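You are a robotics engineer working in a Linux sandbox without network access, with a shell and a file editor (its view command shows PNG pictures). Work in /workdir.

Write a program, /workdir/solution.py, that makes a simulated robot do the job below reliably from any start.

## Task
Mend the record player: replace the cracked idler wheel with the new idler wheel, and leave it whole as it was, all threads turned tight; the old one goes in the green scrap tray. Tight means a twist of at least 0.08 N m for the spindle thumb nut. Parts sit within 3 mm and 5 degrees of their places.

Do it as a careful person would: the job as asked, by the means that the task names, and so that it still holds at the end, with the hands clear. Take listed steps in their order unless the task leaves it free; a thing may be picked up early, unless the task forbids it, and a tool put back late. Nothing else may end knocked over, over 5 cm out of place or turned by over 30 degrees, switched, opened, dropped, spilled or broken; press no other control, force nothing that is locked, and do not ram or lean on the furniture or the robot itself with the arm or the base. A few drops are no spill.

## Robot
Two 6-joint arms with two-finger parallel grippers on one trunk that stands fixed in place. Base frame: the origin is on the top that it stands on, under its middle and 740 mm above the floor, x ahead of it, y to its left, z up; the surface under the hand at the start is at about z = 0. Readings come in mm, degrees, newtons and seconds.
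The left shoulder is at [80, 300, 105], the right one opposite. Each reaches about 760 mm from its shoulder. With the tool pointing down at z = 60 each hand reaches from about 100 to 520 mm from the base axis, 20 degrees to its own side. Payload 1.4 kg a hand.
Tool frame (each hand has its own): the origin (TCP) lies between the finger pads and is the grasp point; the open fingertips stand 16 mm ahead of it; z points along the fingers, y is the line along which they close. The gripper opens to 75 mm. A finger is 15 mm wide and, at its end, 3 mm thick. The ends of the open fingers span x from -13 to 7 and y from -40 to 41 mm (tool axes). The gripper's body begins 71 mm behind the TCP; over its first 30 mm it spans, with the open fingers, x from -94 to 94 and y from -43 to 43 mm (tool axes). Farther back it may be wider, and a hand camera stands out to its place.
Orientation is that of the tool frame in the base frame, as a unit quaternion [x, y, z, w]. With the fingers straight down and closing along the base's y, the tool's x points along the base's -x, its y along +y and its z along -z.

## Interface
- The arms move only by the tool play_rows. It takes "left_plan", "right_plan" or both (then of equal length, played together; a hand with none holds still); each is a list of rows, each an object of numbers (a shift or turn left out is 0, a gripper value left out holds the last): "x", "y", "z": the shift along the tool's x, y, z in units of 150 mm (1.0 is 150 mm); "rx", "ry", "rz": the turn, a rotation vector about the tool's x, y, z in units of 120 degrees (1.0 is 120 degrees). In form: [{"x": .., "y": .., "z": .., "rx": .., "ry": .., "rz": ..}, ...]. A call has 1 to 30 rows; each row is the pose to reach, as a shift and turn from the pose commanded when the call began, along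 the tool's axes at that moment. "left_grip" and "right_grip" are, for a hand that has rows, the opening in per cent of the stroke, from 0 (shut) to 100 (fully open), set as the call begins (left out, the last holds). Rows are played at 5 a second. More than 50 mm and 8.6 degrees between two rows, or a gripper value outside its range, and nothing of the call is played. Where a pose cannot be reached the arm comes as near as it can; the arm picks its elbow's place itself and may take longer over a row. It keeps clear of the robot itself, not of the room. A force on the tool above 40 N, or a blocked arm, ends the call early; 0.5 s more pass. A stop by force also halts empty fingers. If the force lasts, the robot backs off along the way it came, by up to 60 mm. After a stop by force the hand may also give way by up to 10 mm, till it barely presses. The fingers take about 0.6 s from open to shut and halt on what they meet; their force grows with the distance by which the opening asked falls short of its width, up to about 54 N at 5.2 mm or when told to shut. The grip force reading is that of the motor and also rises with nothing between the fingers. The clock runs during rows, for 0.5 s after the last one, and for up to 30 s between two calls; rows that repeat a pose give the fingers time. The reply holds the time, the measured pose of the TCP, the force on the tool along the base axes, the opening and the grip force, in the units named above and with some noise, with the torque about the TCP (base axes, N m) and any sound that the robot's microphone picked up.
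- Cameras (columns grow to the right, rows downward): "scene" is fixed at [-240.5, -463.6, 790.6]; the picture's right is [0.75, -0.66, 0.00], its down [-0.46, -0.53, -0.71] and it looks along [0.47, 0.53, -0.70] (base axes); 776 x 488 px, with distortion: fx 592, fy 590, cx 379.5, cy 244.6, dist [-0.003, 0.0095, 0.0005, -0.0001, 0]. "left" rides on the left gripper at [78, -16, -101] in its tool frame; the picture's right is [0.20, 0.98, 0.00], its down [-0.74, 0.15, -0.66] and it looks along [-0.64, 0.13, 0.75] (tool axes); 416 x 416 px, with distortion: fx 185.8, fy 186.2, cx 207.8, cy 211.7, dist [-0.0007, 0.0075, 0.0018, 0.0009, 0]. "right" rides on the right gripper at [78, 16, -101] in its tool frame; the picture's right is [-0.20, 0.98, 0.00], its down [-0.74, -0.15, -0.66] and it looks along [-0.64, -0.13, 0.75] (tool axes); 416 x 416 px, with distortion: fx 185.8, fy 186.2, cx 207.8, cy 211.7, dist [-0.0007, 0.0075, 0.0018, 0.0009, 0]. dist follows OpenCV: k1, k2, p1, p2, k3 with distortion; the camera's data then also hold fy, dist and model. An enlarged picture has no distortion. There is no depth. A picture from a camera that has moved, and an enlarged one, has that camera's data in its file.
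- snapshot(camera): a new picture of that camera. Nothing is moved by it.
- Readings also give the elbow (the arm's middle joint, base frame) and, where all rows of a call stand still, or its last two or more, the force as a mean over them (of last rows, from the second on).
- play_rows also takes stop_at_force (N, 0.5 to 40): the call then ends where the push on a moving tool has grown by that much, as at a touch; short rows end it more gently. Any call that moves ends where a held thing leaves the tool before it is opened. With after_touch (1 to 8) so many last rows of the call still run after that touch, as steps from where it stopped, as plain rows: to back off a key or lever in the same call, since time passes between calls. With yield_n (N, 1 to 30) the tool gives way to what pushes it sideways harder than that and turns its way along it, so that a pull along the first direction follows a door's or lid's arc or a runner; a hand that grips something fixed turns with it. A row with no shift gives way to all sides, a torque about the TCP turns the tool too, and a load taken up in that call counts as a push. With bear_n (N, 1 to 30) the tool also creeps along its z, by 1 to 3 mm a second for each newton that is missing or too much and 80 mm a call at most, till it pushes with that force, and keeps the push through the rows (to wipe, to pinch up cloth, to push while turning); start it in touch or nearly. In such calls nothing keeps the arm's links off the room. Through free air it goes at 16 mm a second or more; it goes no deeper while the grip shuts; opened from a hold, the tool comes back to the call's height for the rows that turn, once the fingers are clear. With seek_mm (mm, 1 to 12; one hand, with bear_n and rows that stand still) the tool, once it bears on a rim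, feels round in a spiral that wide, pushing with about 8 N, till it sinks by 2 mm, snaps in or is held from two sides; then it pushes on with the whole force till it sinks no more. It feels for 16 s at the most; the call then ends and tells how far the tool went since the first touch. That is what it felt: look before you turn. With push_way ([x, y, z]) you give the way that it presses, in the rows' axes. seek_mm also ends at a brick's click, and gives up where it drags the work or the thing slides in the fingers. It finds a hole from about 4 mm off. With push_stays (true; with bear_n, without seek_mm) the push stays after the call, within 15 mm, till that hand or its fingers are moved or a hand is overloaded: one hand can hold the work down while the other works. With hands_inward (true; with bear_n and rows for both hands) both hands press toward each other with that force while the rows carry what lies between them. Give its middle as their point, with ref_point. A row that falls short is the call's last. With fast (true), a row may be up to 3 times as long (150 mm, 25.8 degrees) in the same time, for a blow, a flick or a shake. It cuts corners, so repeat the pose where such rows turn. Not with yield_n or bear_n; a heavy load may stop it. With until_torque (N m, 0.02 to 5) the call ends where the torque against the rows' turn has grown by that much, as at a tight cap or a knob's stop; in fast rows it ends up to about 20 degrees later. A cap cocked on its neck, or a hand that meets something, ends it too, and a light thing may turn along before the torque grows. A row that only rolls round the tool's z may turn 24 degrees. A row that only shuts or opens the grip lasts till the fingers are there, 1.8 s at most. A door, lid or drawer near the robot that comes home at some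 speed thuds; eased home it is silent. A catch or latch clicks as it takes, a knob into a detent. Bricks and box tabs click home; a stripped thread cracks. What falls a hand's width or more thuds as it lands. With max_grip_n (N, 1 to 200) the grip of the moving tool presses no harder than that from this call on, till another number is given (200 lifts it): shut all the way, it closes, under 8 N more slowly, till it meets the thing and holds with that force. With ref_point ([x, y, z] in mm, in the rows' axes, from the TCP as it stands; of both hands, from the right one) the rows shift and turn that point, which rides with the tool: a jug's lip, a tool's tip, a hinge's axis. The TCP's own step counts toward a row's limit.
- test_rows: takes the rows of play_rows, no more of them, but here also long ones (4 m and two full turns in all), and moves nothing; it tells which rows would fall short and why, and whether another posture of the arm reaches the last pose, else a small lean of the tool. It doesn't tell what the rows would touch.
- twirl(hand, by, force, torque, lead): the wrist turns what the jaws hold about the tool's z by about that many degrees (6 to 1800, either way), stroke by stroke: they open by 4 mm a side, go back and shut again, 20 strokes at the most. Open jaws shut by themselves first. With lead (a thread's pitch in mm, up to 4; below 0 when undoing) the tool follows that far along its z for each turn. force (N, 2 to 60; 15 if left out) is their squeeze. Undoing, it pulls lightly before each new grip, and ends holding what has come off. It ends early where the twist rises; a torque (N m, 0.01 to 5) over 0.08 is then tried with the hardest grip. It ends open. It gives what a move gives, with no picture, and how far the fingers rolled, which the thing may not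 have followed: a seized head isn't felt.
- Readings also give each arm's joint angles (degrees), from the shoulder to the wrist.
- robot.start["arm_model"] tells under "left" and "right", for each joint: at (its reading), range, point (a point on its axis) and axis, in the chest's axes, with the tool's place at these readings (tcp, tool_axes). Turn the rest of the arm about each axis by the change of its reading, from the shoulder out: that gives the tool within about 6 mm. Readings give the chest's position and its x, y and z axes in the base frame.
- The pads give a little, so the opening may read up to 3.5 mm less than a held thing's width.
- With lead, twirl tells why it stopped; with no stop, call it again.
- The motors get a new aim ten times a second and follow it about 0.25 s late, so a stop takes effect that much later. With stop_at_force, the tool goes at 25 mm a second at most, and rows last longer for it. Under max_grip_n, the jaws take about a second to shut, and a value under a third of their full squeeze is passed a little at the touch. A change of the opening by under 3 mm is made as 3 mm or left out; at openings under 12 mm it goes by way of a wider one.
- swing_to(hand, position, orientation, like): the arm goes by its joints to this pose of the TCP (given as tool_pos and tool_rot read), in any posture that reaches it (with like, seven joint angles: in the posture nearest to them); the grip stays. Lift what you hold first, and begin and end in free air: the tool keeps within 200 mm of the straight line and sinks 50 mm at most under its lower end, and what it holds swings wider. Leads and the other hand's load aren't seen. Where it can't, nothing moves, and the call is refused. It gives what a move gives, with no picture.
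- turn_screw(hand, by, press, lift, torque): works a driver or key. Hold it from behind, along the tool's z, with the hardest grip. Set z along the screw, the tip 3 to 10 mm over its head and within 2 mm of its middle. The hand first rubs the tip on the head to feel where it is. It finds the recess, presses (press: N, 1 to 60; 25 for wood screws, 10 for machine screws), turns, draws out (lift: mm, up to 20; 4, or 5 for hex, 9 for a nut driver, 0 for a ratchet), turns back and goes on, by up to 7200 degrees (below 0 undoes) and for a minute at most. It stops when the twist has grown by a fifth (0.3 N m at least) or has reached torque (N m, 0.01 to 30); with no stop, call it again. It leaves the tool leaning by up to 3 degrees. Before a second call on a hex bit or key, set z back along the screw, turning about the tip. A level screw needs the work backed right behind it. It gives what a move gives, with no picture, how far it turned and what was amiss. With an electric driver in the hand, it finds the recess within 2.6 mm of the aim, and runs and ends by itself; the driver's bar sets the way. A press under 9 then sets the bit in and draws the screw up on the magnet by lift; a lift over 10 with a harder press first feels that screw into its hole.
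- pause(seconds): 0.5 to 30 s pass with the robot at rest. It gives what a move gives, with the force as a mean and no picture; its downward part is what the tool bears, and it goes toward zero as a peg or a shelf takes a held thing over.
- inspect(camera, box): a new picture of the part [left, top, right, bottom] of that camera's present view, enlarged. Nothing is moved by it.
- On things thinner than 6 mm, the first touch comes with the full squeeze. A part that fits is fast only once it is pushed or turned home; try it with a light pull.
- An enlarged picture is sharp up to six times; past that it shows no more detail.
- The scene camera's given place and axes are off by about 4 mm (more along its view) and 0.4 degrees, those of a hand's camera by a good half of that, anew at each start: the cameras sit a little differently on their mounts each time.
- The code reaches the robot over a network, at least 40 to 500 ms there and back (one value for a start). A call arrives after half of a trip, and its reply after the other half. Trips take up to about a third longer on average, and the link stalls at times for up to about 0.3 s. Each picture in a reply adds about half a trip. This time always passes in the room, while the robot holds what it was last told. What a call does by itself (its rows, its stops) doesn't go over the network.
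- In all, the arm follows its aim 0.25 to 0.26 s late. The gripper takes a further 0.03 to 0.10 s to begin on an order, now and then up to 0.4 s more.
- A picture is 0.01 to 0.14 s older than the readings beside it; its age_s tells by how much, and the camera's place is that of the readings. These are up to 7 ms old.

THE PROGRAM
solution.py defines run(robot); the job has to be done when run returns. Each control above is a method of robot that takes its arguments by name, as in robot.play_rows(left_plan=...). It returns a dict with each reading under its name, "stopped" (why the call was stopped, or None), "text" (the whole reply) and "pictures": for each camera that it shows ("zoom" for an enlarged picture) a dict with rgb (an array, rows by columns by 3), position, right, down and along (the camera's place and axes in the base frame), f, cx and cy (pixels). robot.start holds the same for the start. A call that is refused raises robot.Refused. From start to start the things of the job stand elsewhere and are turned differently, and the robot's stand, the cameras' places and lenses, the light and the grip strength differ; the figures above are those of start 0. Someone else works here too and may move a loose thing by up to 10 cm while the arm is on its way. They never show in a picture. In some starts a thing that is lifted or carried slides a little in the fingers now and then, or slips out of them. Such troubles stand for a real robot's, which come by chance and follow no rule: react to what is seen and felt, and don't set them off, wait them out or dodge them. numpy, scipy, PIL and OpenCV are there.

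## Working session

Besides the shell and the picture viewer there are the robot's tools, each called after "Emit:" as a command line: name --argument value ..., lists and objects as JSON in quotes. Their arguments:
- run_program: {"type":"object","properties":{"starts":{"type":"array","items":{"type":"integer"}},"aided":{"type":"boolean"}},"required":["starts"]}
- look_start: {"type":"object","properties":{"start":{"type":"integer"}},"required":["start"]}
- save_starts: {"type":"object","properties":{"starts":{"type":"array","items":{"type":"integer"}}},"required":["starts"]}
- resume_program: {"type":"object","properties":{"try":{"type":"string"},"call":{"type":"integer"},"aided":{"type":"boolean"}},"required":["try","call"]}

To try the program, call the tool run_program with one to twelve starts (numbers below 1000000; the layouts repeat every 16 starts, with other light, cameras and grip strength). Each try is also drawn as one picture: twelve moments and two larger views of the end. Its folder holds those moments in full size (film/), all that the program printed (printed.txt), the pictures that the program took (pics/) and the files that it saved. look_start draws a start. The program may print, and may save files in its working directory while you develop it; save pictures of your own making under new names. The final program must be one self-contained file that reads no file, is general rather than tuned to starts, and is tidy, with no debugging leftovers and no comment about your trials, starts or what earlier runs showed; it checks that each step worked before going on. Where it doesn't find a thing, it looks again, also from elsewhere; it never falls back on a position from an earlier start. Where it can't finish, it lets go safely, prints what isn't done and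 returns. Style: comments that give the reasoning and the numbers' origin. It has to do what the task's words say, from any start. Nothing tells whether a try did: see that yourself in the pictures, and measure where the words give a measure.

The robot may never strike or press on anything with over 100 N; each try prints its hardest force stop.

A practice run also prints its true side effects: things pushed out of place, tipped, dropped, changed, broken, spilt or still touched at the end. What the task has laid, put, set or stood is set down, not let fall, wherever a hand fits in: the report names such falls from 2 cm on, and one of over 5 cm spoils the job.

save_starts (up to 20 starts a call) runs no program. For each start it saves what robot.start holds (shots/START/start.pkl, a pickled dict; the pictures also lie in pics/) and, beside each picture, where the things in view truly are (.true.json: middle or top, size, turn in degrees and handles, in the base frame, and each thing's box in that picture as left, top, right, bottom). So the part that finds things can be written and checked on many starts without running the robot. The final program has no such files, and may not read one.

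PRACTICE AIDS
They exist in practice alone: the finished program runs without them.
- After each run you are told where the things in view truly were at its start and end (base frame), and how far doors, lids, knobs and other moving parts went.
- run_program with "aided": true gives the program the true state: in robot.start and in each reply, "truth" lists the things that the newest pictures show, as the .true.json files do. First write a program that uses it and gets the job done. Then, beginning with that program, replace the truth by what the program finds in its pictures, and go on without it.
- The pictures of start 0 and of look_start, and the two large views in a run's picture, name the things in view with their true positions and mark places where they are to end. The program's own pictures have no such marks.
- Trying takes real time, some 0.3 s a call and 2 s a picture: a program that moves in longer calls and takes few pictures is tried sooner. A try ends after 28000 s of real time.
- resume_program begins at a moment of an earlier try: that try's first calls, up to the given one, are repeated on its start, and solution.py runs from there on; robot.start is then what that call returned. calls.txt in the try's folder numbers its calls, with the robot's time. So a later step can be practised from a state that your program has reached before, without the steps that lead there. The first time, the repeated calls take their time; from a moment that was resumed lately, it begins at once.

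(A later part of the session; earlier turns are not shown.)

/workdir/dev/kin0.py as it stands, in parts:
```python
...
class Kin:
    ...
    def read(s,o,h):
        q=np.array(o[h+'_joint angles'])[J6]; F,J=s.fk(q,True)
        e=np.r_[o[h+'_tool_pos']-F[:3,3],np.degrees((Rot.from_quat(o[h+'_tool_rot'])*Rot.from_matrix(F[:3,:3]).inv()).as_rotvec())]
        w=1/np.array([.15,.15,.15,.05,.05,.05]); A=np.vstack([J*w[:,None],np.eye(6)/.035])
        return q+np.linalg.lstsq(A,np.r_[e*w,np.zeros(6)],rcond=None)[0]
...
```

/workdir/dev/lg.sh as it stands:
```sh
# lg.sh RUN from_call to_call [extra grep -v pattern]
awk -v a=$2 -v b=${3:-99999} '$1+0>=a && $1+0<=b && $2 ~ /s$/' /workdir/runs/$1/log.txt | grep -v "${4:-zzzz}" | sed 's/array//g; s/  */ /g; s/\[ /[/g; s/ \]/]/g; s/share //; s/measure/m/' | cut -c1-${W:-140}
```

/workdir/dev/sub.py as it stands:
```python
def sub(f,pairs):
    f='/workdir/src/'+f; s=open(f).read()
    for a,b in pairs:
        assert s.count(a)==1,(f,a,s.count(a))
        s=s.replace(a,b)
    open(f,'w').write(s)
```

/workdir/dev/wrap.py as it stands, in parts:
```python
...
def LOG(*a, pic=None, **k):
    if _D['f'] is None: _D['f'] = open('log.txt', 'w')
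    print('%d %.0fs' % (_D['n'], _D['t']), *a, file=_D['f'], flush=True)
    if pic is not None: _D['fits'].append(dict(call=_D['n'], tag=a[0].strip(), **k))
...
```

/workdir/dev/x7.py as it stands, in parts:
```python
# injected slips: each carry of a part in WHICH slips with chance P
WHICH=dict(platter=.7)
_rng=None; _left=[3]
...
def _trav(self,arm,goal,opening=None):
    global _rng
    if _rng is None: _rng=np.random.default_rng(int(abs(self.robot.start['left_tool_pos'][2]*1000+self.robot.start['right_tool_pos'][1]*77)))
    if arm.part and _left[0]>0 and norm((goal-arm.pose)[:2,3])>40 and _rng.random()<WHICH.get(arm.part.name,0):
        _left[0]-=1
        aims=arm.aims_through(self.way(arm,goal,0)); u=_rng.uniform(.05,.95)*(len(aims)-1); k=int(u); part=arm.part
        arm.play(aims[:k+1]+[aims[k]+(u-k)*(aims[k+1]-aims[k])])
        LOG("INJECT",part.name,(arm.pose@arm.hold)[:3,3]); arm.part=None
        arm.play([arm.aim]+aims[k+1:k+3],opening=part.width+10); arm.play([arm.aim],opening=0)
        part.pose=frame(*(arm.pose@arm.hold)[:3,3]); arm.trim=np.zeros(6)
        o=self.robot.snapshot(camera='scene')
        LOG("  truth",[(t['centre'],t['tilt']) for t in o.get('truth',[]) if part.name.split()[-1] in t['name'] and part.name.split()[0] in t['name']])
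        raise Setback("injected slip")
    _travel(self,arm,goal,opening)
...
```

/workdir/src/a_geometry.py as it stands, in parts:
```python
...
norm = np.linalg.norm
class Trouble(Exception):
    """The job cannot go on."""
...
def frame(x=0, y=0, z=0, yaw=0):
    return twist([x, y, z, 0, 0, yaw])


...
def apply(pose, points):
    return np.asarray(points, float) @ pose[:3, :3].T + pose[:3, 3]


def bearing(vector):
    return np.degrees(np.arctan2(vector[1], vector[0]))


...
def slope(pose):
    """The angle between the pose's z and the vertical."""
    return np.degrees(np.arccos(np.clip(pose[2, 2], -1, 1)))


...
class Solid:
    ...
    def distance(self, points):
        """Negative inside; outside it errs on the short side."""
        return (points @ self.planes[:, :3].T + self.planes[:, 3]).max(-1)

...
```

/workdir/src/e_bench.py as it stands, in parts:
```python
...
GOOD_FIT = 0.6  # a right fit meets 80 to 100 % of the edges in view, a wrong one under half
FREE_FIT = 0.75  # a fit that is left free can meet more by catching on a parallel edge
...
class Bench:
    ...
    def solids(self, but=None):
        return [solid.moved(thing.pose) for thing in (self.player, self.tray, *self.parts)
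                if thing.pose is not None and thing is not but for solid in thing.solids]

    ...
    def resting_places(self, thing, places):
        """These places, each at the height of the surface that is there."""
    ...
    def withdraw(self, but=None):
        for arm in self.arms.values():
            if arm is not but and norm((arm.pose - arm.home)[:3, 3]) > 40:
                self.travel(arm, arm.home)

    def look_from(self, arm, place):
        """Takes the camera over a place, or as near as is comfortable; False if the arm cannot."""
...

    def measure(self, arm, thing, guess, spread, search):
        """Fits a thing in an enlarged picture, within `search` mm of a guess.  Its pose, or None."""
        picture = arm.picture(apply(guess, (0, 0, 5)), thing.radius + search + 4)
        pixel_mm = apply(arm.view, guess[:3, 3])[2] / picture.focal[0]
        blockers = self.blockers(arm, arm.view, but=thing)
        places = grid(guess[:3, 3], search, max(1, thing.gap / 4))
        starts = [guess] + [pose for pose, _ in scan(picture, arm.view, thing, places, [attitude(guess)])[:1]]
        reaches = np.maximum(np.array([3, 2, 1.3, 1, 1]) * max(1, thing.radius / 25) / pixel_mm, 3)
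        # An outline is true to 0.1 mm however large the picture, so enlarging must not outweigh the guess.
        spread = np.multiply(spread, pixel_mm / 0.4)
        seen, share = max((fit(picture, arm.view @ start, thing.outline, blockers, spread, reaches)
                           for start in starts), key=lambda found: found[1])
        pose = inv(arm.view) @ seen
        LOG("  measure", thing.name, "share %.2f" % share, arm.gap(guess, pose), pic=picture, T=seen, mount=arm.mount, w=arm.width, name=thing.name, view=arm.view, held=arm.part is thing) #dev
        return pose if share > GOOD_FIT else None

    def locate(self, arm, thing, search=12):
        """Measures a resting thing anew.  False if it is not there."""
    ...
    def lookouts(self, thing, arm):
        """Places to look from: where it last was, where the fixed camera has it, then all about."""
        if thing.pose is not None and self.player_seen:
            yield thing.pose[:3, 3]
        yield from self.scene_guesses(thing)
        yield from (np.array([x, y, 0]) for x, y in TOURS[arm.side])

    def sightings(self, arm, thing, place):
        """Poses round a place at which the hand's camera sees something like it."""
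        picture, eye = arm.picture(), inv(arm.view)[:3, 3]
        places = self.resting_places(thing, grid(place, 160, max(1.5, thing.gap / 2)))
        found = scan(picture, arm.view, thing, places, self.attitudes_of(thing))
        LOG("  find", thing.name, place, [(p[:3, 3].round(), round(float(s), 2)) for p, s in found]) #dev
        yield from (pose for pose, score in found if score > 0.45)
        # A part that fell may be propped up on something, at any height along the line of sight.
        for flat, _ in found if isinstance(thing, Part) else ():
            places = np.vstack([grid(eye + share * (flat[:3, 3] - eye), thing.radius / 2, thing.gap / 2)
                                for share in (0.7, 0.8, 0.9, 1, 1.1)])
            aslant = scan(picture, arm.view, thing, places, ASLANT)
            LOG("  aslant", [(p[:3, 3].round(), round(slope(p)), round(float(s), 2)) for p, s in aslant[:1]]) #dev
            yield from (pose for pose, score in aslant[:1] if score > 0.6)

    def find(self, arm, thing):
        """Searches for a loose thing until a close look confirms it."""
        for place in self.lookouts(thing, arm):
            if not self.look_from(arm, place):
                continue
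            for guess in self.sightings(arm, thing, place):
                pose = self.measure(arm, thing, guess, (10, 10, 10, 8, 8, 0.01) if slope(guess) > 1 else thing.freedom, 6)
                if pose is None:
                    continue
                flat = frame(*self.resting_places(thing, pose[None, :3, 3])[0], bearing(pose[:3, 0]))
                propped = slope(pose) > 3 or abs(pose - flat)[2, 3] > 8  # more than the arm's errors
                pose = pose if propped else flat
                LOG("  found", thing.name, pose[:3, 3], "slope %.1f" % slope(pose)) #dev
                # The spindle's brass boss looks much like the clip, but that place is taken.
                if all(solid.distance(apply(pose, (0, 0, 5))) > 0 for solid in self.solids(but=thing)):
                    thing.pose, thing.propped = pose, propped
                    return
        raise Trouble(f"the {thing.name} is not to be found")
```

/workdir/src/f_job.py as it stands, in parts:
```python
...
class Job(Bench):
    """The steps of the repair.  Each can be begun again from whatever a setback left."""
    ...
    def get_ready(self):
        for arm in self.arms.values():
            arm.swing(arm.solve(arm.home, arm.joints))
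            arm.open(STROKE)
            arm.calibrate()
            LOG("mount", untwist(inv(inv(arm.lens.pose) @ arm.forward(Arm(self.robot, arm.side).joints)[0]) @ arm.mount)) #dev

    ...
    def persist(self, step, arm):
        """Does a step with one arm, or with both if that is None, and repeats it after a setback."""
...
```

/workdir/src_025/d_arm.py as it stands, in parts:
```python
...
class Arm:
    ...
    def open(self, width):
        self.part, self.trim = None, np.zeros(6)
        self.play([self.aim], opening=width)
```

```bash
cd /workdir && W=150 sh dev/lg.sh 026_start52 112 170 "player left|turn"; echo; W=150 sh dev/lg.sh 026_start60 196 226 "player left|turn|hold"
```

```text
112 171s player left 0.90 1.00 [0.24 0.25 0.06 -0.04 0.16 0.1]
113 171s m platter 0.96 [0.14 -0.07 0.12 0.12 0.14 -0.]
115 173s player left 0.87 0.99 [-0.6 -1.53 -0.43 0.03 0.04 0.39]
116 173s m platter 0.92 [-0.01 -0.12 0.08 0.12 0.14 -0.]
116 173s reach [0.78 0.27 0.01 0.06 -0.06 0.47]
117 175s shut platter 37.4
118 175s player left 0.84 0.91 [0.06 0.77 0.09 0.08 -0. 0.22]
119 175s m platter 0.92 [0.15 -0.04 -0.11 0.04 0.05 -0.]
119 175s hold [-0.92 -1.37 46.93]
120 179s !! play_rows ['stopped in row 12 (left hand): the held thing left the tool; the commanded pose is now the md one']
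120 179s SETBACK the platter slipped out of the fingers
124 182s turn 0 slope 0 room 12.0 10
126 184s player left 0.97 0.96 [1.2 0.82 -1.46 -0.15 -0.41 -0.04]
126 184s player left 0.96 0.96 [1.46 0.55 -1.46 -0.15 -0.41 -0.05]
126 184s player left 0.56 0.57 [1.28 4.34 3.5 2.82 -1.78 -0.46]
126 184s player left 0.58 0.59 [1.49 5.12 -1.77 0.13 -0.03 -0.05]
127 184s player left 0.97 0.96 [0.21 -0.04 0.17 0.02 0.01 0.]
128 184s m platter 0.99 [-0.57 0.02 1.19 -0.06 0.06 -0.]
129 184s turn -0 slope 6 room 12.0 10
131 190s player left 1.00 1.00 [-0.04 0.84 0.57 0.15 -0.03 0.07]
132 190s m platter 0.98 [-0.78 0.47 -0.14 -0.12 0.14 -0.]
134 192s player left 1.00 1.00 [0.31 -0.14 0.17 0.31 -0.01 -0.07]
135 192s m platter 0.95 [0.06 -0.08 -0.22 -0.15 0.09 -0.]
137 194s player left 0.97 0.97 [0.21 0.59 0.48 0.22 0.04 -0.09]
138 194s m platter 0.92 [0.08 -0.05 -0.33 -0.15 0.08 -0.]
138 194s reach [0.56 -0.34 0.42 0.03 -0.18 -0.09]
139 196s shut platter 37.4
140 196s player left 0.92 1.00 [0.22 0.34 0.35 0.38 0.12 -0.04]
141 196s m platter 0.94 [-0.03 -0.05 -0.4 -0.14 0.16 -0.]
141 196s hold [-1.27 1.41 46.69]
142 199s lifted 46.6 of 50.8
143 199s turn 0 slope 6 room 12.0 10
144 202s !! play_rows ['stopped in row 5 (left hand): the held thing left the tool; the commanded pose is now the md one']
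144 202s SETBACK the platter slipped out of the fingers
148 204s turn -50 slope 0 room 11.2 10
150 207s find platter [286.01 181.88 57.8] [(([286., 76., 58.]), 0.61), (([276., 64., 58.]), 0.51), (([274., 44., 58.]), 0.47)]
151 207s m platter 0.26 [-6.89 0.67 8.12 -0.03 2.01 -0.]
152 207s m platter 0.31 [-0.86 8.58 13.57 -1.27 2.02 0.]
153 207s m platter 0.35 [1.43 7.88 3.34 -1.22 0.19 -0.]
153 207s aslant [(([267., 99., 97.]), 15, 0.76)]
154 207s m platter 0.32 [-0.01 -4.62 -6.47 -1.53 1.72 0.41]
154 207s aslant [(([267., 98., 97.]), 15, 0.76)]
155 207s m platter 0.32 [0.73 -7.05 -9.09 -2.06 0.52 0.55]
155 207s aslant [(([259., 124., 117.]), 30, 0.77)]
156 207s m platter 0.90 [-3.51 -20.55 -14.51 -4.39 5.14 2.54]
156 207s found platter [255.84 103.02 102.37] slope 35.5
157 207s turn 51 slope 14 room 4.8 10
159 216s m platter 0.93 [-0.82 0.87 -0.08 0.17 -0.09 -0.11]
161 217s m platter 0.94 [-1.03 -1.28 -0.51 0.26 0. -0.18]
163 219s m platter 0.94 [-0.73 0.22 0.14 0.07 0.19 -0.07]
163 219s reach [-0.93 -0.46 0.32 0.6 0.95 -0.33]
164 221s shut platter 36.5
165 221s m platter 0.95 [-0.08 0.08 -0.11 -0. -0.09 0.01]
165 221s hold [-3.43 -0.28 48.07]
166 222s lifted 7.5 of 12.2

196 295s m platter 0.99 [0.68 2.13 -0.15 0.19 0.01 0.06]
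198 297s m platter 0.99 [-0.23 0.15 0.24 -0.01 -0.06 -0.01]
198 297s reach [-0.64 -0.11 -0.55 0.06 0.14 0.11]
199 299s shut platter 36.7
200 299s m platter 0.99 [0.13 -0.44 0.1 -0.08 -0.04 -0.03]
200 299s hold [-0.33 0.01 47.35]
201 301s lifted 8.8 of 15.0
202 301s turn -0 slope 6 room 12.0 10
204 304s player left 1.00 1.00 [2.13 -1.91 -0.55 -0.02 -0.08 0.27]
205 304s m platter 0.90 [-0.06 -0.02 0.04 -0.04 0.01 -0.]
205 304s hold [-0.3 0.04 47.31] slope 0.3
207 307s player left 0.98 0.98 [-0.92 0.21 0.27 0.03 0.06 0.12]
208 307s m platter 0.93 [0.02 0.04 -0.01 0.05 0.02 -0.]
208 307s hold [-0.33 0.02 47.32] slope 0.8
208 307s align [-0.13 0.62 4.51 -0.36 -0.69 0.16]
210 310s player left 1.00 0.99 [0.17 -1.05 0.67 0.03 0.02 0.]
211 310s m platter 0.94 [-0.03 -0.01 -0.03 0.02 0.01 0.]
211 310s hold [-0.33 0.05 47.34] slope 0.8
211 310s entered 11.8 [0.87 -0.64 -0.67 -0.5]
212 314s press 7.0 behind 6.3 load z 61.3 None [1.6, -3.9, 4.2]
216 317s player left 0.93 0.96 [1.78 0.99 3.81 -0.22 0.24 -0.09]
217 317s m platter 0.84 [-0.79 0.79 -5.46 0.01 -0.66 -0.]
218 317s m platter 0.84 [-0.91 0.87 -6.1 0.04 -0.63 -0.]
218 317s SETBACK the platter is not home
223 324s turn 0 slope 0 room 12.0 10
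225 326s player left 0.94 0.96 [1.68 0.57 -1.26 0.38 -0.49 -0.03]
225 326s player left 0.93 0.96 [5.55 1.04 -1.32 0.36 -0.52 -0.03]
225 326s player left 0.60 0.62 [-0.95 -2.97 -1.04 0.41 -0.7 -0.07]
225 326s player left 0.29 0.19 [8.45 -3.29 14.64 -2.84 0.1 5.08]
226 326s player left 0.94 0.96 [0.1 -0.2 0.05 0.01 0.03 0.04]
```

```bash
cd /workdir && cat > /tmp/e.py <<'EOF'
exec(open('/workdir/dev/sub.py').read())
sub('e_bench.py',[
('''    def measure(self, arm, thing, guess, spread, search):
        """Fits a thing in an enlarged picture, within `search` mm of a guess.  Its pose, or None."""
''','''    def fit_thing(self, arm, thing, guess, spread, search):
        """Fits a thing in an enlarged picture, within `search` mm of a guess.  Its pose, and how well it fits."""
'''),
('''        return pose if share > GOOD_FIT else None

''','''        return pose, share

    def measure(self, arm, thing, guess, spread, search):
        pose, share = self.fit_thing(arm, thing, guess, spread, search)
        return pose if share > GOOD_FIT else None

''')])
s=open('/workdir/src/e_bench.py').read()
a=s.index("    def find(self, arm, thing):")
s=s[:a]+'''    def spot(self, arm, thing, place):
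        """The pose round a place that fits best in a close look, or None."""
        best, least = None, GOOD_FIT
        for guess in self.sightings(arm, thing, place):
            spread = (10, 10, 10, 8, 8, 0.01) if slope(guess) > 1 else thing.freedom
            pose, share = self.fit_thing(arm, thing, guess, spread, 6)
            # The spindle's brass boss looks much like the clip, but that place is taken.
            if share > least and all(solid.distance(apply(pose, (0, 0, 5))) > 0 for solid in self.solids(but=thing)):
                best, least = pose, share
            if least > FREE_FIT:
                break
        return best

    def find(self, arm, thing):
        """Searches for a loose thing until a close look confirms it."""
        for place in self.lookouts(thing, arm):
            pose = self.spot(arm, thing, place) if self.look_from(arm, place) else None
            if pose is not None:
                flat = frame(*self.resting_places(thing, pose[None, :3, 3])[0], bearing(pose[:3, 0]))
                thing.propped = slope(pose) > 3 or abs(pose - flat)[2, 3] > 8  # more than the arm's errors
                thing.pose = pose if thing.propped else flat
                LOG("  found", thing.name, thing.pose[:3, 3], "slope %.1f" % slope(thing.pose)) #dev
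                return
        raise Trouble(f"the {thing.name} is not to be found")


'''
open('/workdir/src/e_bench.py','w').write(s)
EOF
python3 /tmp/e.py
cat > dev/x8.py <<'EOF'
def _run(robot):
    job=Job(robot); job.get_ready(); job.persist(job.survey,None)
    for side,places,things in (('left',[(330,230),(330,60),(230,250)],[job.nut,job.clip]),('right',[(330,-100),(250,-250)],[job.old_wheel,job.new_wheel])):
        arm=job.arms[side]
        for p in places:
            p=np.array([*p,0.])
            if not job.look_from(arm,p): continue
            for t in things:
                for g in job.sightings(arm,t,p):
                    pose,share=job.fit_thing(arm,t,g,(10,10,10,8,8,.01) if slope(g)>1 else t.freedom,6)
                    free=all(s.distance(apply(pose,(0,0,5)))>0 for s in job.solids(but=t))
                    if share>.5: LOG('TEST',t.name,'share %.2f'%share,pose[:3,3].round(),'slope %.0f'%slope(pose),'A' if slope(g)>1 else 'F',free)
        job.withdraw()
EOF
sh dev/mk.sh - 0 x8.py
```

```text
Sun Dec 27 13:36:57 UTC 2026
```

Emit:
run_program --starts '[36,40,51,60]' --aided true

```text
start 36: the program ran to its end; ended at 74 s after 84 calls; force stops 0; side effects: none; picture: runs/027_start36/film.png
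truly, at the start (base frame, mm): portable record player middle [249.0, 72.0, 56.0], turned -103.0 degrees; new idler wheel middle [152.0, -244.0, 5.0], turned -78.0 degrees; turntable platter middle [260.0, 103.0, 82.0], turned -103.0 degrees; spindle thumb nut middle [260.0, 103.0, 108.0], turned -103.0 degrees; scrap top [263.0, -175.0, 4.0], turned -90.0 degrees; tent card middle [428.0, -400.0, 25.0], turned -90.0 degrees; green scrap tray middle [263.0, -175.0, 11.0], turned -90.0 degrees; finished oil lamp middle [448.0, -520.0, 111.0], turned -120.0 degrees; shade ring middle [208.0, -390.0, 5.0], turned -70.0 degrees; leaflet middle [501.0, -5.0, 133.0], turned -91.0 degrees; china lamp font middle [178.0, -580.0, 48.0], turned -90.0 degrees; lamp burner middle [81.0, -446.0, 20.0], turned 50.0 degrees
truly, at the end (base frame, mm): portable record player middle [249.0, 72.0, 56.0], turned -103.0 degrees; new idler wheel middle [152.0, -244.0, 5.0], turned -78.0 degrees; turntable platter middle [260.0, 103.0, 82.0], turned -103.0 degrees; spindle thumb nut middle [260.0, 103.0, 108.0], turned -103.0 degrees; scrap top [263.0, -175.0, 4.0], turned -90.0 degrees; shade ring middle [208.0, -390.0, 5.0], turned -70.0 degrees; green scrap tray middle [263.0, -175.0, 11.0], turned -90.0 degrees; tent card middle [428.0, -400.0, 25.0], turned -90.0 degrees; lamp burner middle [81.0, -446.0, 20.0], turned 50.0 degrees; finished oil lamp middle [448.0, -520.0, 111.0], turned -120.0 degrees; china lamp font middle [178.0, -580.0, 48.0], turned -90.0 degrees; leaflet middle [501.0, -5.0, 133.0], turned -91.0 degrees

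start 40: the program ran to its end; ended at 89 s after 80 calls; force stops 0; side effects: none; picture: runs/027_start40/film.png
truly, at the start (base frame, mm): portable record player middle [220.0, 53.0, 56.0], turned -82.0 degrees; new idler wheel middle [48.0, -115.0, 5.0], turned -99.0 degrees; turntable platter middle [220.0, 85.0, 82.0], turned -82.0 degrees; spindle thumb nut middle [220.0, 85.0, 108.0], turned -82.0 degrees; scrap top [263.0, -175.0, 4.0], turned -90.0 degrees; tent card middle [428.0, -400.0, 25.0], turned -90.0 degrees; green scrap tray middle [263.0, -175.0, 11.0], turned -90.0 degrees; finished oil lamp middle [448.0, -520.0, 111.0], turned -120.0 degrees; shade ring middle [208.0, -390.0, 5.0], turned -70.0 degrees; leaflet middle [461.0, 79.0, 133.0], turned -88.0 degrees; china lamp font middle [178.0, -580.0, 48.0], turned -90.0 degrees; lamp burner middle [81.0, -446.0, 20.0], turned 50.0 degrees
truly, at the end (base frame, mm): portable record player middle [220.0, 53.0, 56.0], turned -82.0 degrees; new idler wheel middle [48.0, -115.0, 5.0], turned -99.0 degrees; turntable platter middle [220.0, 85.0, 82.0], turned -82.0 degrees; spindle thumb nut middle [220.0, 85.0, 108.0], turned -82.0 degrees; scrap top [263.0, -175.0, 4.0], turned -90.0 degrees; shade ring middle [208.0, -390.0, 5.0], turned -70.0 degrees; green scrap tray middle [263.0, -175.0, 11.0], turned -90.0 degrees; tent card middle [428.0, -400.0, 25.0], turned -90.0 degrees; lamp burner middle [81.0, -446.0, 20.0], turned 50.0 degrees; finished oil lamp middle [448.0, -520.0, 111.0], turned -120.0 degrees; leaflet middle [461.0, 79.0, 133.0], turned -88.0 degrees; china lamp font middle [178.0, -580.0, 48.0], turned -90.0 degrees

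start 51: the program ran to its end; ended at 81 s after 86 calls; force stops 0; side effects: none; picture: runs/027_start51/film.png
truly, at the start (base frame, mm): portable record player middle [197.0, 85.0, 56.0], turned -102.0 degrees; turntable platter middle [208.0, 116.0, 82.0], turned -102.0 degrees; spindle thumb nut middle [208.0, 116.0, 108.0], turned -102.0 degrees; scrap top [263.0, -175.0, 4.0], turned -90.0 degrees; green scrap tray middle [263.0, -175.0, 11.0], turned -90.0 degrees; shade ring middle [208.0, -390.0, 5.0], turned -70.0 degrees; tent card middle [428.0, -400.0, 25.0], turned -90.0 degrees; finished oil lamp middle [448.0, -520.0, 111.0], turned -120.0 degrees; lamp burner middle [81.0, -446.0, 20.0], turned 50.0 degrees; leaflet middle [455.0, -35.0, 133.0], turned -96.0 degrees; china lamp font middle [178.0, -580.0, 48.0], turned -90.0 degrees
truly, at the end (base frame, mm): portable record player middle [197.0, 85.0, 56.0], turned -102.0 degrees; turntable platter middle [208.0, 116.0, 82.0], turned -102.0 degrees; spindle thumb nut middle [208.0, 116.0, 108.0], turned -102.0 degrees; scrap top [263.0, -175.0, 4.0], turned -90.0 degrees; shade ring middle [208.0, -390.0, 5.0], turned -70.0 degrees; green scrap tray middle [263.0, -175.0, 11.0], turned -90.0 degrees; tent card middle [428.0, -400.0, 25.0], turned -90.0 degrees; lamp burner middle [81.0, -446.0, 20.0], turned 50.0 degrees; finished oil lamp middle [448.0, -520.0, 111.0], turned -120.0 degrees; china lamp font middle [178.0, -580.0, 48.0], turned -90.0 degrees; leaflet middle [455.0, -35.0, 133.0], turned -96.0 degrees

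start 60: the program ran to its end; ended at 91 s after 84 calls; force stops 0; side effects: none; picture: runs/027_start60/film.png
truly, at the start (base frame, mm): portable record player middle [293.0, 57.0, 56.0], turned -90.0 degrees; new idler wheel middle [129.0, -124.0, 5.0], turned -94.0 degrees; turntable platter middle [297.0, 89.0, 82.0], turned -90.0 degrees; spindle thumb nut middle [297.0, 89.0, 108.0], turned -90.0 degrees; tent card middle [428.0, -400.0, 25.0], turned -90.0 degrees; green scrap tray middle [263.0, -175.0, 11.0], turned -90.0 degrees; finished oil lamp middle [448.0, -520.0, 111.0], turned -120.0 degrees; leaflet middle [537.0, 85.0, 133.0], turned -91.0 degrees
truly, at the end (base frame, mm): portable record player middle [293.0, 57.0, 56.0], turned -90.0 degrees; turntable platter middle [297.0, 89.0, 82.0], turned -90.0 degrees; spindle thumb nut middle [297.0, 89.0, 108.0], turned -90.0 degrees; scrap top [263.0, -175.0, 4.0], turned -90.0 degrees; shade ring middle [208.0, -390.0, 5.0], turned -70.0 degrees; green scrap tray middle [263.0, -175.0, 11.0], turned -90.0 degrees; tent card middle [428.0, -400.0, 25.0], turned -90.0 degrees; lamp burner middle [81.0, -446.0, 20.0], turned 50.0 degrees; finished oil lamp middle [448.0, -520.0, 111.0], turned -120.0 degrees; china lamp font middle [178.0, -580.0, 48.0], turned -90.0 degrees; leaflet middle [537.0, 85.0, 133.0], turned -91.0 degrees
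```

```bash
cd /workdir; grep -h -E "TEST|Error" runs/027_start*/log.txt | tr -s ' ' | cut -c1-100; for s in runs/027_start*; do grep -c measure $s/log.txt; done
```

```text
30 42s TEST thumb nut share 0.51 [438. 145. 47.] slope 23 A True
37 42s TEST idler clip share 0.71 [421. 154. 68.] slope 23 A True
39 42s TEST idler clip share 0.53 [258. 147. 140.] slope 39 A True
50 47s TEST idler clip share 0.57 [251. 107. 140.] slope 46 A True
54 52s TEST thumb nut share 0.90 [253. 104. 103.] slope 1 F True
56 52s TEST thumb nut share 0.52 [179. 205. 0.] slope 0 F False
62 52s TEST idler clip share 0.75 [176. 206. 0.] slope 0 F False
66 52s TEST idler clip share 0.53 [218. 153. 156.] slope 50 A True
80 67s TEST new wheel share 1.00 [ 152. -244. 2.] slope 0 F True
35 47s TEST idler clip share 0.81 [372. 220. 73.] slope 35 A True
42 54s TEST thumb nut share 0.52 [ 450. -108. -21.] slope 56 A True
47 54s TEST idler clip share 0.62 [391. -53. 43.] slope 30 A True
50 51s TEST idler clip share 0.56 [402. 111. 68.] slope 35 A True
51 51s TEST idler clip share 0.51 [403. 111. 64.] slope 9 A True
55 57s TEST thumb nut share 0.97 [203. 111. 103.] slope 1 F False
56 57s TEST thumb nut share 0.63 [208. 95. 88.] slope 0 F False
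58 57s TEST thumb nut share 0.98 [203. 112. 104.] slope 1 A True
59 57s TEST thumb nut share 0.59 [201. 120. 111.] slope 6 A True
27 46s TEST thumb nut share 0.88 [283. 101. 103.] slope 0 F True
29 46s TEST thumb nut share 0.55 [287. 86. 89.] slope 0 F False
34 46s TEST idler clip share 0.54 [282. 106. 103.] slope 0 F False
36 46s TEST idler clip share 0.65 [291. 80. 88.] slope 0 F True
43 56s TEST thumb nut share 0.65 [283. 100. 106.] slope 0 F True
45 56s TEST thumb nut share 0.55 [272. 104. 131.] slope 20 A True
48 56s TEST idler clip share 0.57 [288. 94. 102.] slope 0 F False
50 56s TEST idler clip share 0.58 [268. 108. 151.] slope 17 A True
56 64s TEST thumb nut share 0.86 [285. 103. 101.] slope 1 F True
74 76s TEST cracked wheel share 0.52 [369. -45. 24.] slope 31 A False
39
35
38
39
```

```bash
cd /workdir && cat > /tmp/e.py <<'EOF'
exec(open('/workdir/dev/sub.py').read())
sub('e_bench.py',[
('''        # A part that fell may be propped up on something, at any height along the line of sight.
        for flat, _ in found if isinstance(thing, Part) else ():
''','''        # A wide part that fell may be propped up on something, at any height along the line of sight.
        for flat, _ in found if thing in (self.platter, self.old_wheel, self.new_wheel) else ():
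''')])
EOF
python3 /tmp/e.py
python3 - <<'EOF'
s=open('/workdir/dev/x7.py').read()
s=s[:s.index('def _run')].replace("WHICH=dict(platter=.7)","WHICH={'thumb nut':.5,'idler clip':.7,'cracked wheel':.6,'new wheel':.6}").replace("norm((goal-arm.pose)[:2,3])>40","norm((goal-arm.pose)[:2,3])>25")
s+='''_persist=Job.persist
def _p(self,step,arm): _left[0]=2; return _persist(self,step,arm)
Job.persist=_p
'''
open('/workdir/dev/x9.py','w').write(s)
EOF
cat > dev/inj.sh <<'EOF'
# inj.sh RUNPREFIX : injected slips and what came of them
for d in /workdir/runs/$1*; do echo "== ${d##*/}"; grep -E "INJECT|truth|SETBACK|found|Error" $d/log.txt | grep -v "injected slip" | sed 's/[][(),]/ /g; s/\.[0-9]* / /g; s/\.[0-9]*$//' | awk '/INJECT/{printf "\n%s %s I(%d,%d,%d)", $1, $4, $(NF-2), $(NF-1), $NF; inj=1; next} /truth/{printf " T(%s,%s,%s/%s)", $4,$5,$6,$7; next} /found/{ if(inj) printf " F(%d,%d,%d/%d)", $(NF-4),$(NF-3),$(NF-2),$NF; inj=0; next} {n=$1;$1="";$2="";$3=""; printf " !%s%s", n, substr($0,1,45); inj=1}' | tr -s ' '; echo; tail -1 $d/printed.txt | cut -c1-70; done
EOF
sh dev/mk.sh - 0 x9.py
```

```text
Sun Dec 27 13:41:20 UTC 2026
```

Emit:
run_program --starts '[64,65,66,67,70,71,73,78]' --aided true

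```text
start 64: the program ran to its end; ended at 761 s after 610 calls; force stops 0; side effects: rp worn was dropped, not set down; picture: runs/028_start64/film.png
truly, at the start (base frame, mm): portable record player middle [259.0, 67.0, 56.0], turned -96.0 degrees; new idler wheel middle [135.0, -215.0, 5.0], turned -92.0 degrees; turntable platter middle [266.0, 98.0, 82.0], turned -96.0 degrees; spindle thumb nut middle [266.0, 98.0, 108.0], turned -96.0 degrees; scrap top [263.0, -175.0, 4.0], turned -90.0 degrees; tent card middle [428.0, -400.0, 25.0], turned -90.0 degrees; green scrap tray middle [263.0, -175.0, 11.0], turned -90.0 degrees; finished oil lamp middle [448.0, -520.0, 111.0], turned -120.0 degrees; shade ring middle [208.0, -390.0, 5.0], turned -70.0 degrees; leaflet middle [521.0, 51.0, 133.0], turned -92.0 degrees; china lamp font middle [178.0, -580.0, 48.0], turned -90.0 degrees; lamp burner middle [81.0, -446.0, 20.0], turned 50.0 degrees
truly, at the end (base frame, mm): portable record player middle [258.0, 67.0, 56.0], turned -96.0 degrees; turntable platter middle [266.0, 99.0, 82.0], turned -97.0 degrees; spindle thumb nut middle [266.0, 99.0, 108.0], turned -42.0 degrees; cracked idler wheel middle [258.0, -178.0, 9.0], turned -175.0 degrees; scrap top [263.0, -175.0, 4.0], turned -90.0 degrees; green scrap tray middle [263.0, -175.0, 11.0], turned -90.0 degrees; shade ring middle [208.0, -390.0, 5.0], turned -70.0 degrees; tent card middle [428.0, -400.0, 25.0], turned -90.0 degrees; lamp burner middle [81.0, -446.0, 20.0], turned 50.0 degrees; finished oil lamp middle [448.0, -520.0, 111.0], turned -120.0 degrees; china lamp font middle [178.0, -580.0, 48.0], turned -90.0 degrees; leaflet middle [521.0, 51.0, 133.0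], turned -92.0 degrees
The record player is mended.

start 65: the program ran to its end; ended at 752 s after 730 calls; force stops 0; side effects: none; picture: runs/028_start65/film.png
truly, at the start (base frame, mm): portable record player middle [224.0, 50.0, 56.0], turned -60.0 degrees; new idler wheel middle [36.0, -159.0, 5.0], turned -87.0 degrees; turntable platter middle [211.0, 80.0, 82.0], turned -60.0 degrees; spindle thumb nut middle [211.0, 80.0, 108.0], turned -60.0 degrees; scrap top [263.0, -175.0, 4.0], turned -90.0 degrees; tent card middle [428.0, -400.0, 25.0], turned -90.0 degrees; green scrap tray middle [263.0, -175.0, 11.0], turned -90.0 degrees; finished oil lamp middle [448.0, -520.0, 111.0], turned -120.0 degrees; shade ring middle [208.0, -390.0, 5.0], turned -70.0 degrees; leaflet middle [514.0, -49.0, 133.0], turned -84.0 degrees; china lamp font middle [178.0, -580.0, 48.0], turned -90.0 degrees; lamp burner middle [81.0, -446.0, 20.0], turned 50.0 degrees
truly, at the end (base frame, mm): portable record player middle [224.0, 50.0, 56.0], turned -60.0 degrees; turntable platter middle [211.0, 80.0, 82.0], turned -66.0 degrees; spindle thumb nut middle [211.0, 80.0, 108.0], turned 27.0 degrees; cracked idler wheel middle [258.0, -177.0, 9.0], turned -123.0 degrees; scrap top [263.0, -175.0, 4.0], turned -90.0 degrees; shade ring middle [208.0, -390.0, 5.0], turned -70.0 degrees; green scrap tray middle [263.0, -175.0, 11.0], turned -90.0 degrees; tent card middle [428.0, -400.0, 25.0], turned -90.0 degrees; lamp burner middle [81.0, -446.0, 20.0], turned 50.0 degrees; finished oil lamp middle [448.0, -520.0, 111.0], turned -120.0 degrees; china lamp font middle [178.0, -580.0, 48.0], turned -90.0 degrees; leaflet middle [514.0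, -49.0, 133.0], turned -84.0 degrees
The record player is mended.

start 66: the program ran to its end; ended at 243 s after 174 calls; force stops 0; side effects: none; picture: runs/028_start66/film.png
truly, at the start (base frame, mm): portable record player middle [250.0, 95.0, 56.0], turned -82.0 degrees; new idler wheel middle [61.0, -89.0, 5.0], turned -78.0 degrees; turntable platter middle [249.0, 128.0, 82.0], turned -82.0 degrees; spindle thumb nut middle [249.0, 128.0, 108.0], turned -82.0 degrees; scrap top [263.0, -175.0, 4.0], turned -90.0 degrees; tent card middle [428.0, -400.0, 25.0], turned -90.0 degrees; green scrap tray middle [263.0, -175.0, 11.0], turned -90.0 degrees; finished oil lamp middle [448.0, -520.0, 111.0], turned -120.0 degrees; shade ring middle [208.0, -390.0, 5.0], turned -70.0 degrees; leaflet middle [506.0, 64.0, 133.0], turned -85.0 degrees; china lamp font middle [178.0, -580.0, 48.0], turned -90.0 degrees; lamp burner middle [81.0, -446.0, 20.0], turned 50.0 degrees
truly, at the end (base frame, mm): portable record player middle [250.0, 95.0, 56.0], turned -82.0 degrees; new idler wheel middle [61.0, -89.0, 5.0], turned -78.0 degrees; turntable platter middle [249.0, 128.0, 82.0], turned -82.0 degrees; spindle thumb nut middle [306.0, 199.0, 70.0], turned -14.0 degrees; scrap top [263.0, -175.0, 4.0], turned -90.0 degrees; shade ring middle [208.0, -390.0, 5.0], turned -70.0 degrees; green scrap tray middle [263.0, -175.0, 11.0], turned -90.0 degrees; tent card middle [428.0, -400.0, 25.0], turned -90.0 degrees; lamp burner middle [81.0, -446.0, 20.0], turned 50.0 degrees; finished oil lamp middle [448.0, -520.0, 111.0], turned -120.0 degrees; china lamp font middle [178.0, -580.0, 48.0], turned -90.0 degrees; leaflet middle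 [506.0, 64.0, 133.0], turned -85.0 degrees
Stopped, since the thumb nut is not to be found.  Not done: take the thumb nut off; take the platter off; take the idler clip off; put the cracked wheel into the scrap tray; fit the new wheel; fit the idler clip; fit the platter; screw the thumb nut tight; take the hands clear.

start 67: the program ran to its end; ended at 783 s after 679 calls; force stops 0; side effects: none; picture: runs/028_start67/film.png
truly, at the start (base frame, mm): portable record player middle [197.0, 85.0, 56.0], turned -102.0 degrees; new idler wheel middle [139.0, -185.0, 5.0], turned -51.0 degrees; turntable platter middle [208.0, 116.0, 82.0], turned -102.0 degrees; spindle thumb nut middle [208.0, 116.0, 108.0], turned -102.0 degrees; scrap top [263.0, -175.0, 4.0], turned -90.0 degrees; green scrap tray middle [263.0, -175.0, 11.0], turned -90.0 degrees; shade ring middle [208.0, -390.0, 5.0], turned -70.0 degrees; tent card middle [428.0, -400.0, 25.0], turned -90.0 degrees; finished oil lamp middle [448.0, -520.0, 111.0], turned -120.0 degrees; lamp burner middle [81.0, -446.0, 20.0], turned 50.0 degrees; leaflet middle [455.0, -35.0, 133.0], turned -96.0 degrees; china lamp font middle [178.0, -580.0, 48.0], turned -90.0 degrees
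truly, at the end (base frame, mm): portable record player middle [197.0, 85.0, 56.0], turned -102.0 degrees; turntable platter middle [207.0, 116.0, 82.0], turned -102.0 degrees; spindle thumb nut middle [208.0, 116.0, 108.0], turned -55.0 degrees; cracked idler wheel middle [259.0, -173.0, 9.0], turned -147.0 degrees; scrap top [263.0, -170.0, 4.0], turned -90.0 degrees; shade ring middle [208.0, -390.0, 5.0], turned -70.0 degrees; green scrap tray middle [263.0, -170.0, 11.0], turned -90.0 degrees; tent card middle [428.0, -400.0, 25.0], turned -90.0 degrees; lamp burner middle [81.0, -446.0, 20.0], turned 50.0 degrees; finished oil lamp middle [448.0, -520.0, 111.0], turned -120.0 degrees; china lamp font middle [178.0, -580.0, 48.0], turned -90.0 degrees; leaflet middle [455.0, -35.0, 133.0], turned -96.0 degrees
The record player is mended.

start 70: the program ran to its end; ended at 712 s after 531 calls; force stops 0; side effects: none; picture: runs/028_start70/film.png
truly, at the start (base frame, mm): portable record player middle [270.0, 41.0, 56.0], turned -77.0 degrees; new idler wheel middle [157.0, -227.0, 5.0], turned -75.0 degrees; turntable platter middle [267.0, 73.0, 82.0], turned -77.0 degrees; spindle thumb nut middle [267.0, 73.0, 108.0], turned -77.0 degrees; scrap top [263.0, -175.0, 4.0], turned -90.0 degrees; tent card middle [428.0, -400.0, 25.0], turned -90.0 degrees; green scrap tray middle [263.0, -175.0, 11.0], turned -90.0 degrees; finished oil lamp middle [448.0, -520.0, 111.0], turned -120.0 degrees; shade ring middle [208.0, -390.0, 5.0], turned -70.0 degrees; leaflet middle [517.0, 42.0, 133.0], turned -90.0 degrees; china lamp font middle [178.0, -580.0, 48.0], turned -90.0 degrees; lamp burner middle [81.0, -446.0, 20.0],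 turned 50.0 degrees
truly, at the end (base frame, mm): portable record player middle [270.0, 41.0, 56.0], turned -77.0 degrees; new idler wheel middle [233.0, -117.0, 17.0], turned -5.0 degrees; turntable platter middle [259.0, 320.0, 20.0], turned -18.0 degrees; idler clip middle [221.0, 99.0, 63.0], turned -51.0 degrees; spindle thumb nut middle [351.0, 237.0, 6.0], turned -69.0 degrees; cracked idler wheel middle [254.0, -178.0, 9.0], turned -147.0 degrees; scrap top [263.0, -175.0, 4.0], turned -90.0 degrees; shade ring middle [208.0, -390.0, 5.0], turned -70.0 degrees; green scrap tray middle [263.0, -175.0, 11.0], turned -90.0 degrees; tent card middle [428.0, -400.0, 25.0], turned -90.0 degrees; lamp burner middle [81.0, -446.0, 20.0], turned 50.0 degrees; finished oil lamp middle [448.0, -520.0, 111.0], turned -120.0 degrees; china lamp font middle [178.0, -580.0, 48.0], turned -90.0 degrees; leaflet middle [517.0, 42.0, 133.0], turned -90.0 degrees
Stopped, since the new wheel is not where it was.  Not done: fit the new wheel; fit the idler clip; fit the platter; screw the thumb nut tight; take the hands clear.

start 71: the program ran to its end; ended at 351 s after 305 calls; force stops 0; side effects: rp worn was dropped, not set down; picture: runs/028_start71/film.png
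truly, at the start (base frame, mm): portable record player middle [248.0, 51.0, 56.0], turned -76.0 degrees; new idler wheel middle [70.0, -85.0, 5.0], turned -66.0 degrees; turntable platter middle [245.0, 83.0, 82.0], turned -76.0 degrees; spindle thumb nut middle [245.0, 83.0, 108.0], turned -76.0 degrees; scrap top [263.0, -175.0, 4.0], turned -90.0 degrees; tent card middle [428.0, -400.0, 25.0], turned -90.0 degrees; green scrap tray middle [263.0, -175.0, 11.0], turned -90.0 degrees; finished oil lamp middle [448.0, -520.0, 111.0], turned -120.0 degrees; leaflet middle [522.0, -99.0, 133.0], turned -94.0 degrees; shade ring middle [208.0, -390.0, 5.0], turned -70.0 degrees; china lamp font middle [178.0, -580.0, 48.0], turned -90.0 degrees; lamp burner middle [81.0, -446.0, 20.0], turned 50.0 degrees
truly, at the end (base frame, mm): portable record player middle [248.0, 51.0, 56.0], turned -76.0 degrees; new idler wheel middle [70.0, -85.0, 5.0], turned -66.0 degrees; turntable platter middle [252.0, 322.0, 20.0], turned -20.0 degrees; cracked idler wheel middle [258.0, -178.0, 9.0], turned -140.0 degrees; scrap top [263.0, -175.0, 4.0], turned -90.0 degrees; shade ring middle [208.0, -390.0, 5.0], turned -70.0 degrees; green scrap tray middle [263.0, -175.0, 11.0], turned -90.0 degrees; tent card middle [428.0, -400.0, 25.0], turned -90.0 degrees; lamp burner middle [81.0, -446.0, 20.0], turned 50.0 degrees; finished oil lamp middle [448.0, -520.0, 111.0], turned -120.0 degrees; china lamp font middle [178.0, -580.0, 48.0], turned -90.0 degrees; leaflet middle [522.0, -99.0, 133.0], turned -94.0 degrees
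Stopped, since the scrap tray is not to be found.  Not done: put the cracked wheel into the scrap tray; fit the new wheel; fit the idler clip; fit the platter; screw the thumb nut tight; take the hands clear.

start 73: the program ran to its end; ended at 830 s after 729 calls; force stops 0; side effects: rp worn was dropped, not set down; picture: runs/028_start73/film.png
truly, at the start (base frame, mm): portable record player middle [230.0, 65.0, 56.0], turned -59.0 degrees; new idler wheel middle [142.0, -203.0, 5.0], turned -107.0 degrees; turntable platter middle [217.0, 95.0, 82.0], turned -59.0 degrees; spindle thumb nut middle [217.0, 95.0, 108.0], turned -59.0 degrees; scrap top [263.0, -175.0, 4.0], turned -90.0 degrees; tent card middle [428.0, -400.0, 25.0], turned -90.0 degrees; green scrap tray middle [263.0, -175.0, 11.0], turned -90.0 degrees; finished oil lamp middle [448.0, -520.0, 111.0], turned -120.0 degrees; leaflet middle [522.0, 83.0, 133.0], turned -91.0 degrees; shade ring middle [208.0, -390.0, 5.0], turned -70.0 degrees
truly, at the end (base frame, mm): portable record player middle [230.0, 65.0, 56.0], turned -59.0 degrees; turntable platter middle [216.0, 95.0, 82.0], turned -66.0 degrees; spindle thumb nut middle [217.0, 95.0, 108.0], turned 83.0 degrees; cracked idler wheel middle [261.0, -180.0, 9.0], turned -145.0 degrees; scrap top [263.0, -175.0, 4.0], turned -90.0 degrees; shade ring middle [208.0, -390.0, 5.0], turned -70.0 degrees; green scrap tray middle [263.0, -175.0, 11.0], turned -90.0 degrees; tent card middle [428.0, -400.0, 25.0], turned -90.0 degrees; finished oil lamp middle [448.0, -520.0, 111.0], turned -120.0 degrees; china lamp font middle [178.0, -580.0, 48.0], turned -90.0 degrees; leaflet middle [522.0, 83.0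, 133.0], turned -91.0 degrees
The record player is mended.

start 78: the program ran to its end; ended at 459 s after 450 calls; force stops 0; side effects: none; picture: runs/028_start78/film.png
truly, at the start (base frame, mm): portable record player middle [235.0, 74.0, 56.0], turned -59.0 degrees; new idler wheel middle [109.0, -171.0, 5.0], turned -93.0 degrees; turntable platter middle [222.0, 103.0, 82.0], turned -59.0 degrees; spindle thumb nut middle [222.0, 103.0, 108.0], turned -59.0 degrees; scrap top [263.0, -175.0, 4.0], turned -90.0 degrees; tent card middle [428.0, -400.0, 25.0], turned -90.0 degrees; green scrap tray middle [263.0, -175.0, 11.0], turned -90.0 degrees; finished oil lamp middle [448.0, -520.0, 111.0], turned -120.0 degrees; shade ring middle [208.0, -390.0, 5.0], turned -70.0 degrees; leaflet middle [507.0, 21.0, 133.0], turned -90.0 degrees
truly, at the end (base frame, mm): portable record player middle [235.0, 74.0, 56.0], turned -59.0 degrees; new idler wheel middle [209.0, 52.0, 66.0], turned -18.0 degrees; turntable platter middle [235.0, 333.0, 20.0], turned 14.0 degrees; idler clip middle [203.0, 61.0, 76.0], turned 41.0 degrees; spindle thumb nut middle [332.0, 228.0, 6.0], turned -83.0 degrees; cracked idler wheel middle [256.0, -177.0, 9.0], turned -164.0 degrees; scrap top [263.0, -175.0, 4.0], turned -90.0 degrees; shade ring middle [208.0, -390.0, 5.0], turned -70.0 degrees; green scrap tray middle [263.0, -175.0, 11.0], turned -90.0 degrees; tent card middle [428.0, -400.0, 25.0], turned -90.0 degrees; lamp burner middle [81.0, -446.0, 20.0], turned 50.0 degrees; china lamp font middle [178.0, -580.0, 48.0], turned -90.0 degrees; finished oil lamp middle [448.0, -520.0, 111.0], turned -120.0 degrees; leaflet middle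 [507.0, 21.0, 133.0], turned -90.0 degrees
Stopped, since the idler clip is not to be found.  Not done: fit the idler clip; fit the platter; screw the thumb nut tight; take the hands clear.
```

```bash
cd /workdir; sh dev/inj.sh 028
```

```text
== 028_start64

178 cracked I(243,14,116) T(247,23,63/0) F(247,-187,0/0)
215 cracked I(246,-188,78) T(258,-178,9/0) F(245,-186,0/0) !276 the new wheel is not where it was F(178,-216,0/0)
343 idler I(229,109,91) T(231,119,63/0) F(229,111,57/0)
430 thumb I(339,214,135) T(331,228,6/0) F(333,216,0/0)
451 thumb I(338,215,127) T(331,227,6/0) F(333,216,0/0)
The record player is mended.
== 028_start65

101 thumb I(307,211,120) T(326,204,6/0) F(309,211,0/0)
167 idler I(154,81,98) T(168,77,63/0) F(155,81,57/0)
222 cracked I(220,-12,120) T(228,-19,63/0) F(256,-168,0/0)
256 cracked I(236,-35,118) T(242,-44,105/0) F(257,-168,0/0)
327 new I(108,-159,35) T(113,-161,5/0) F(110,-160,0/0)
350 new I(125,-114,92) T(130,-118,5/0) F(124,-116,0/0)
419 idler I(182,42,93) T(192,38,75/11) F(178,41,69/0) !471 the idler clip is not home F(232,337,0/0)
545 thumb I(309,206,140) T(322,200,6/0) F(306,207,0/0)
566 thumb I(211,95,140) T(224,90,108/0) F(212,97,102/0)
The record player is mended.
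== 028_start66

104 thumb I(307,195,135) T(306,199,70/90)
Stopped, since the thumb nut is not to be found.  Not done: take the t
== 028_start67
 !68 the arm's own body is in its way
160 idler I(161,103,92) T(167,131,63/180) F(162,128,57/0) !174 the idler clip is not where it was F(161,128,57/0)
255 new I(158,-102,116) T(164,-101,5/0) F(155,-105,0/0)
277 new I(160,-100,101) T(165,-99,5/0) F(155,-104,0/0) !336 the idler clip is not where it was F(168,156,57/0)
360 idler I(167,119,93) T(172,126,63/180) F(164,121,57/0) !380 the idler clip is not where it was F(167,122,57/0) !398 the idler clip is not where it was F(166,122,57/0)
422 idler I(156,88,94) T(170,97,74/180) F(160,92,69/0) !446 the idler clip is not where it was F(163,93,69/0) !464 the idler clip is not where it was F(163,93,69/0)
The record player is mended.
== 028_start70

99 thumb I(339,232,83) T(353,235,6/0) F(337,232,0/0) !112 the thumb nut is not where it was F(373,279,0/0) !132 the thumb nut slipped out of the fingers F(351,251,0/0)
195 idler I(212,73,96) T(230,72,63/0) F(213,75,57/0)
221 idler I(208,89,78) T(224,88,63/0) F(207,91,57/0)
325 new I(148,-205,43) T(161,-206,5/0) F(147,-207,0/0)
347 new I(205,-82,116) T(233,-117,17/130) F(219,-109,17/48) !363 the new wheel is not where it was F(220,-111,18/46) !394 the new wheel is not where it was F(221,-111,18/46) !425 the new wheel is not where it was F(220,-110,19/47) !458 the new wheel is not where it was F(220,-111,18/46) !492 the new wheel is not where it was F(220,-111,18/47) !526 the new wheel is not where it was
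Stopped, since the new wheel is not where it was.  Not done: fit the n
== 028_start71

157 idler I(215,46,96) T(216,52,74/0) F(216,48,69/0)
191 idler I(215,50,97) T(252,45,63/180) F(252,41,57/0)
252 cracked I(257,-181,89) T(258,-178,9/0)
Stopped, since the scrap tray is not to be found.  Not done: put the c
== 028_start73

112 thumb I(330,216,123) T(324,221,6/0) F(328,214,0/0)
180 idler I(177,90,96) T(173,96,63/0) F(177,92,57/0)
238 cracked I(262,-187,77) T(261,-180,9/0) F(261,-181,0/0)
282 new I(150,-192,27) T(148,-188,5/0) F(151,-196,0/0)
374 idler I(205,43,94) T(165,46,63/0) F(165,41,57/0)
407 idler I(182,38,93) T(177,44,63/0) F(181,40,57/0)
496 thumb I(250,111,143) T(249,120,94/0) F(253,113,88/0)
521 thumb I(248,103,141) T(318,153,6/0) F(323,148,0/0)
The record player is mended.
== 028_start78

102 thumb I(327,235,137) T(327,229,6/0) F(323,236,0/0)
173 idler I(195,74,96) T(162,105,63/0) F(161,106,57/0)
231 cracked I(275,-172,91) T(262,-178,9/0) F(280,-181,-30/0) !265 the scrap tray is not where it was F(272,-172,0/0)
371 idler I(200,70,92) T(203,61,76/90)
Stopped, since the idler clip is not to be found.  Not done: fit the i
```

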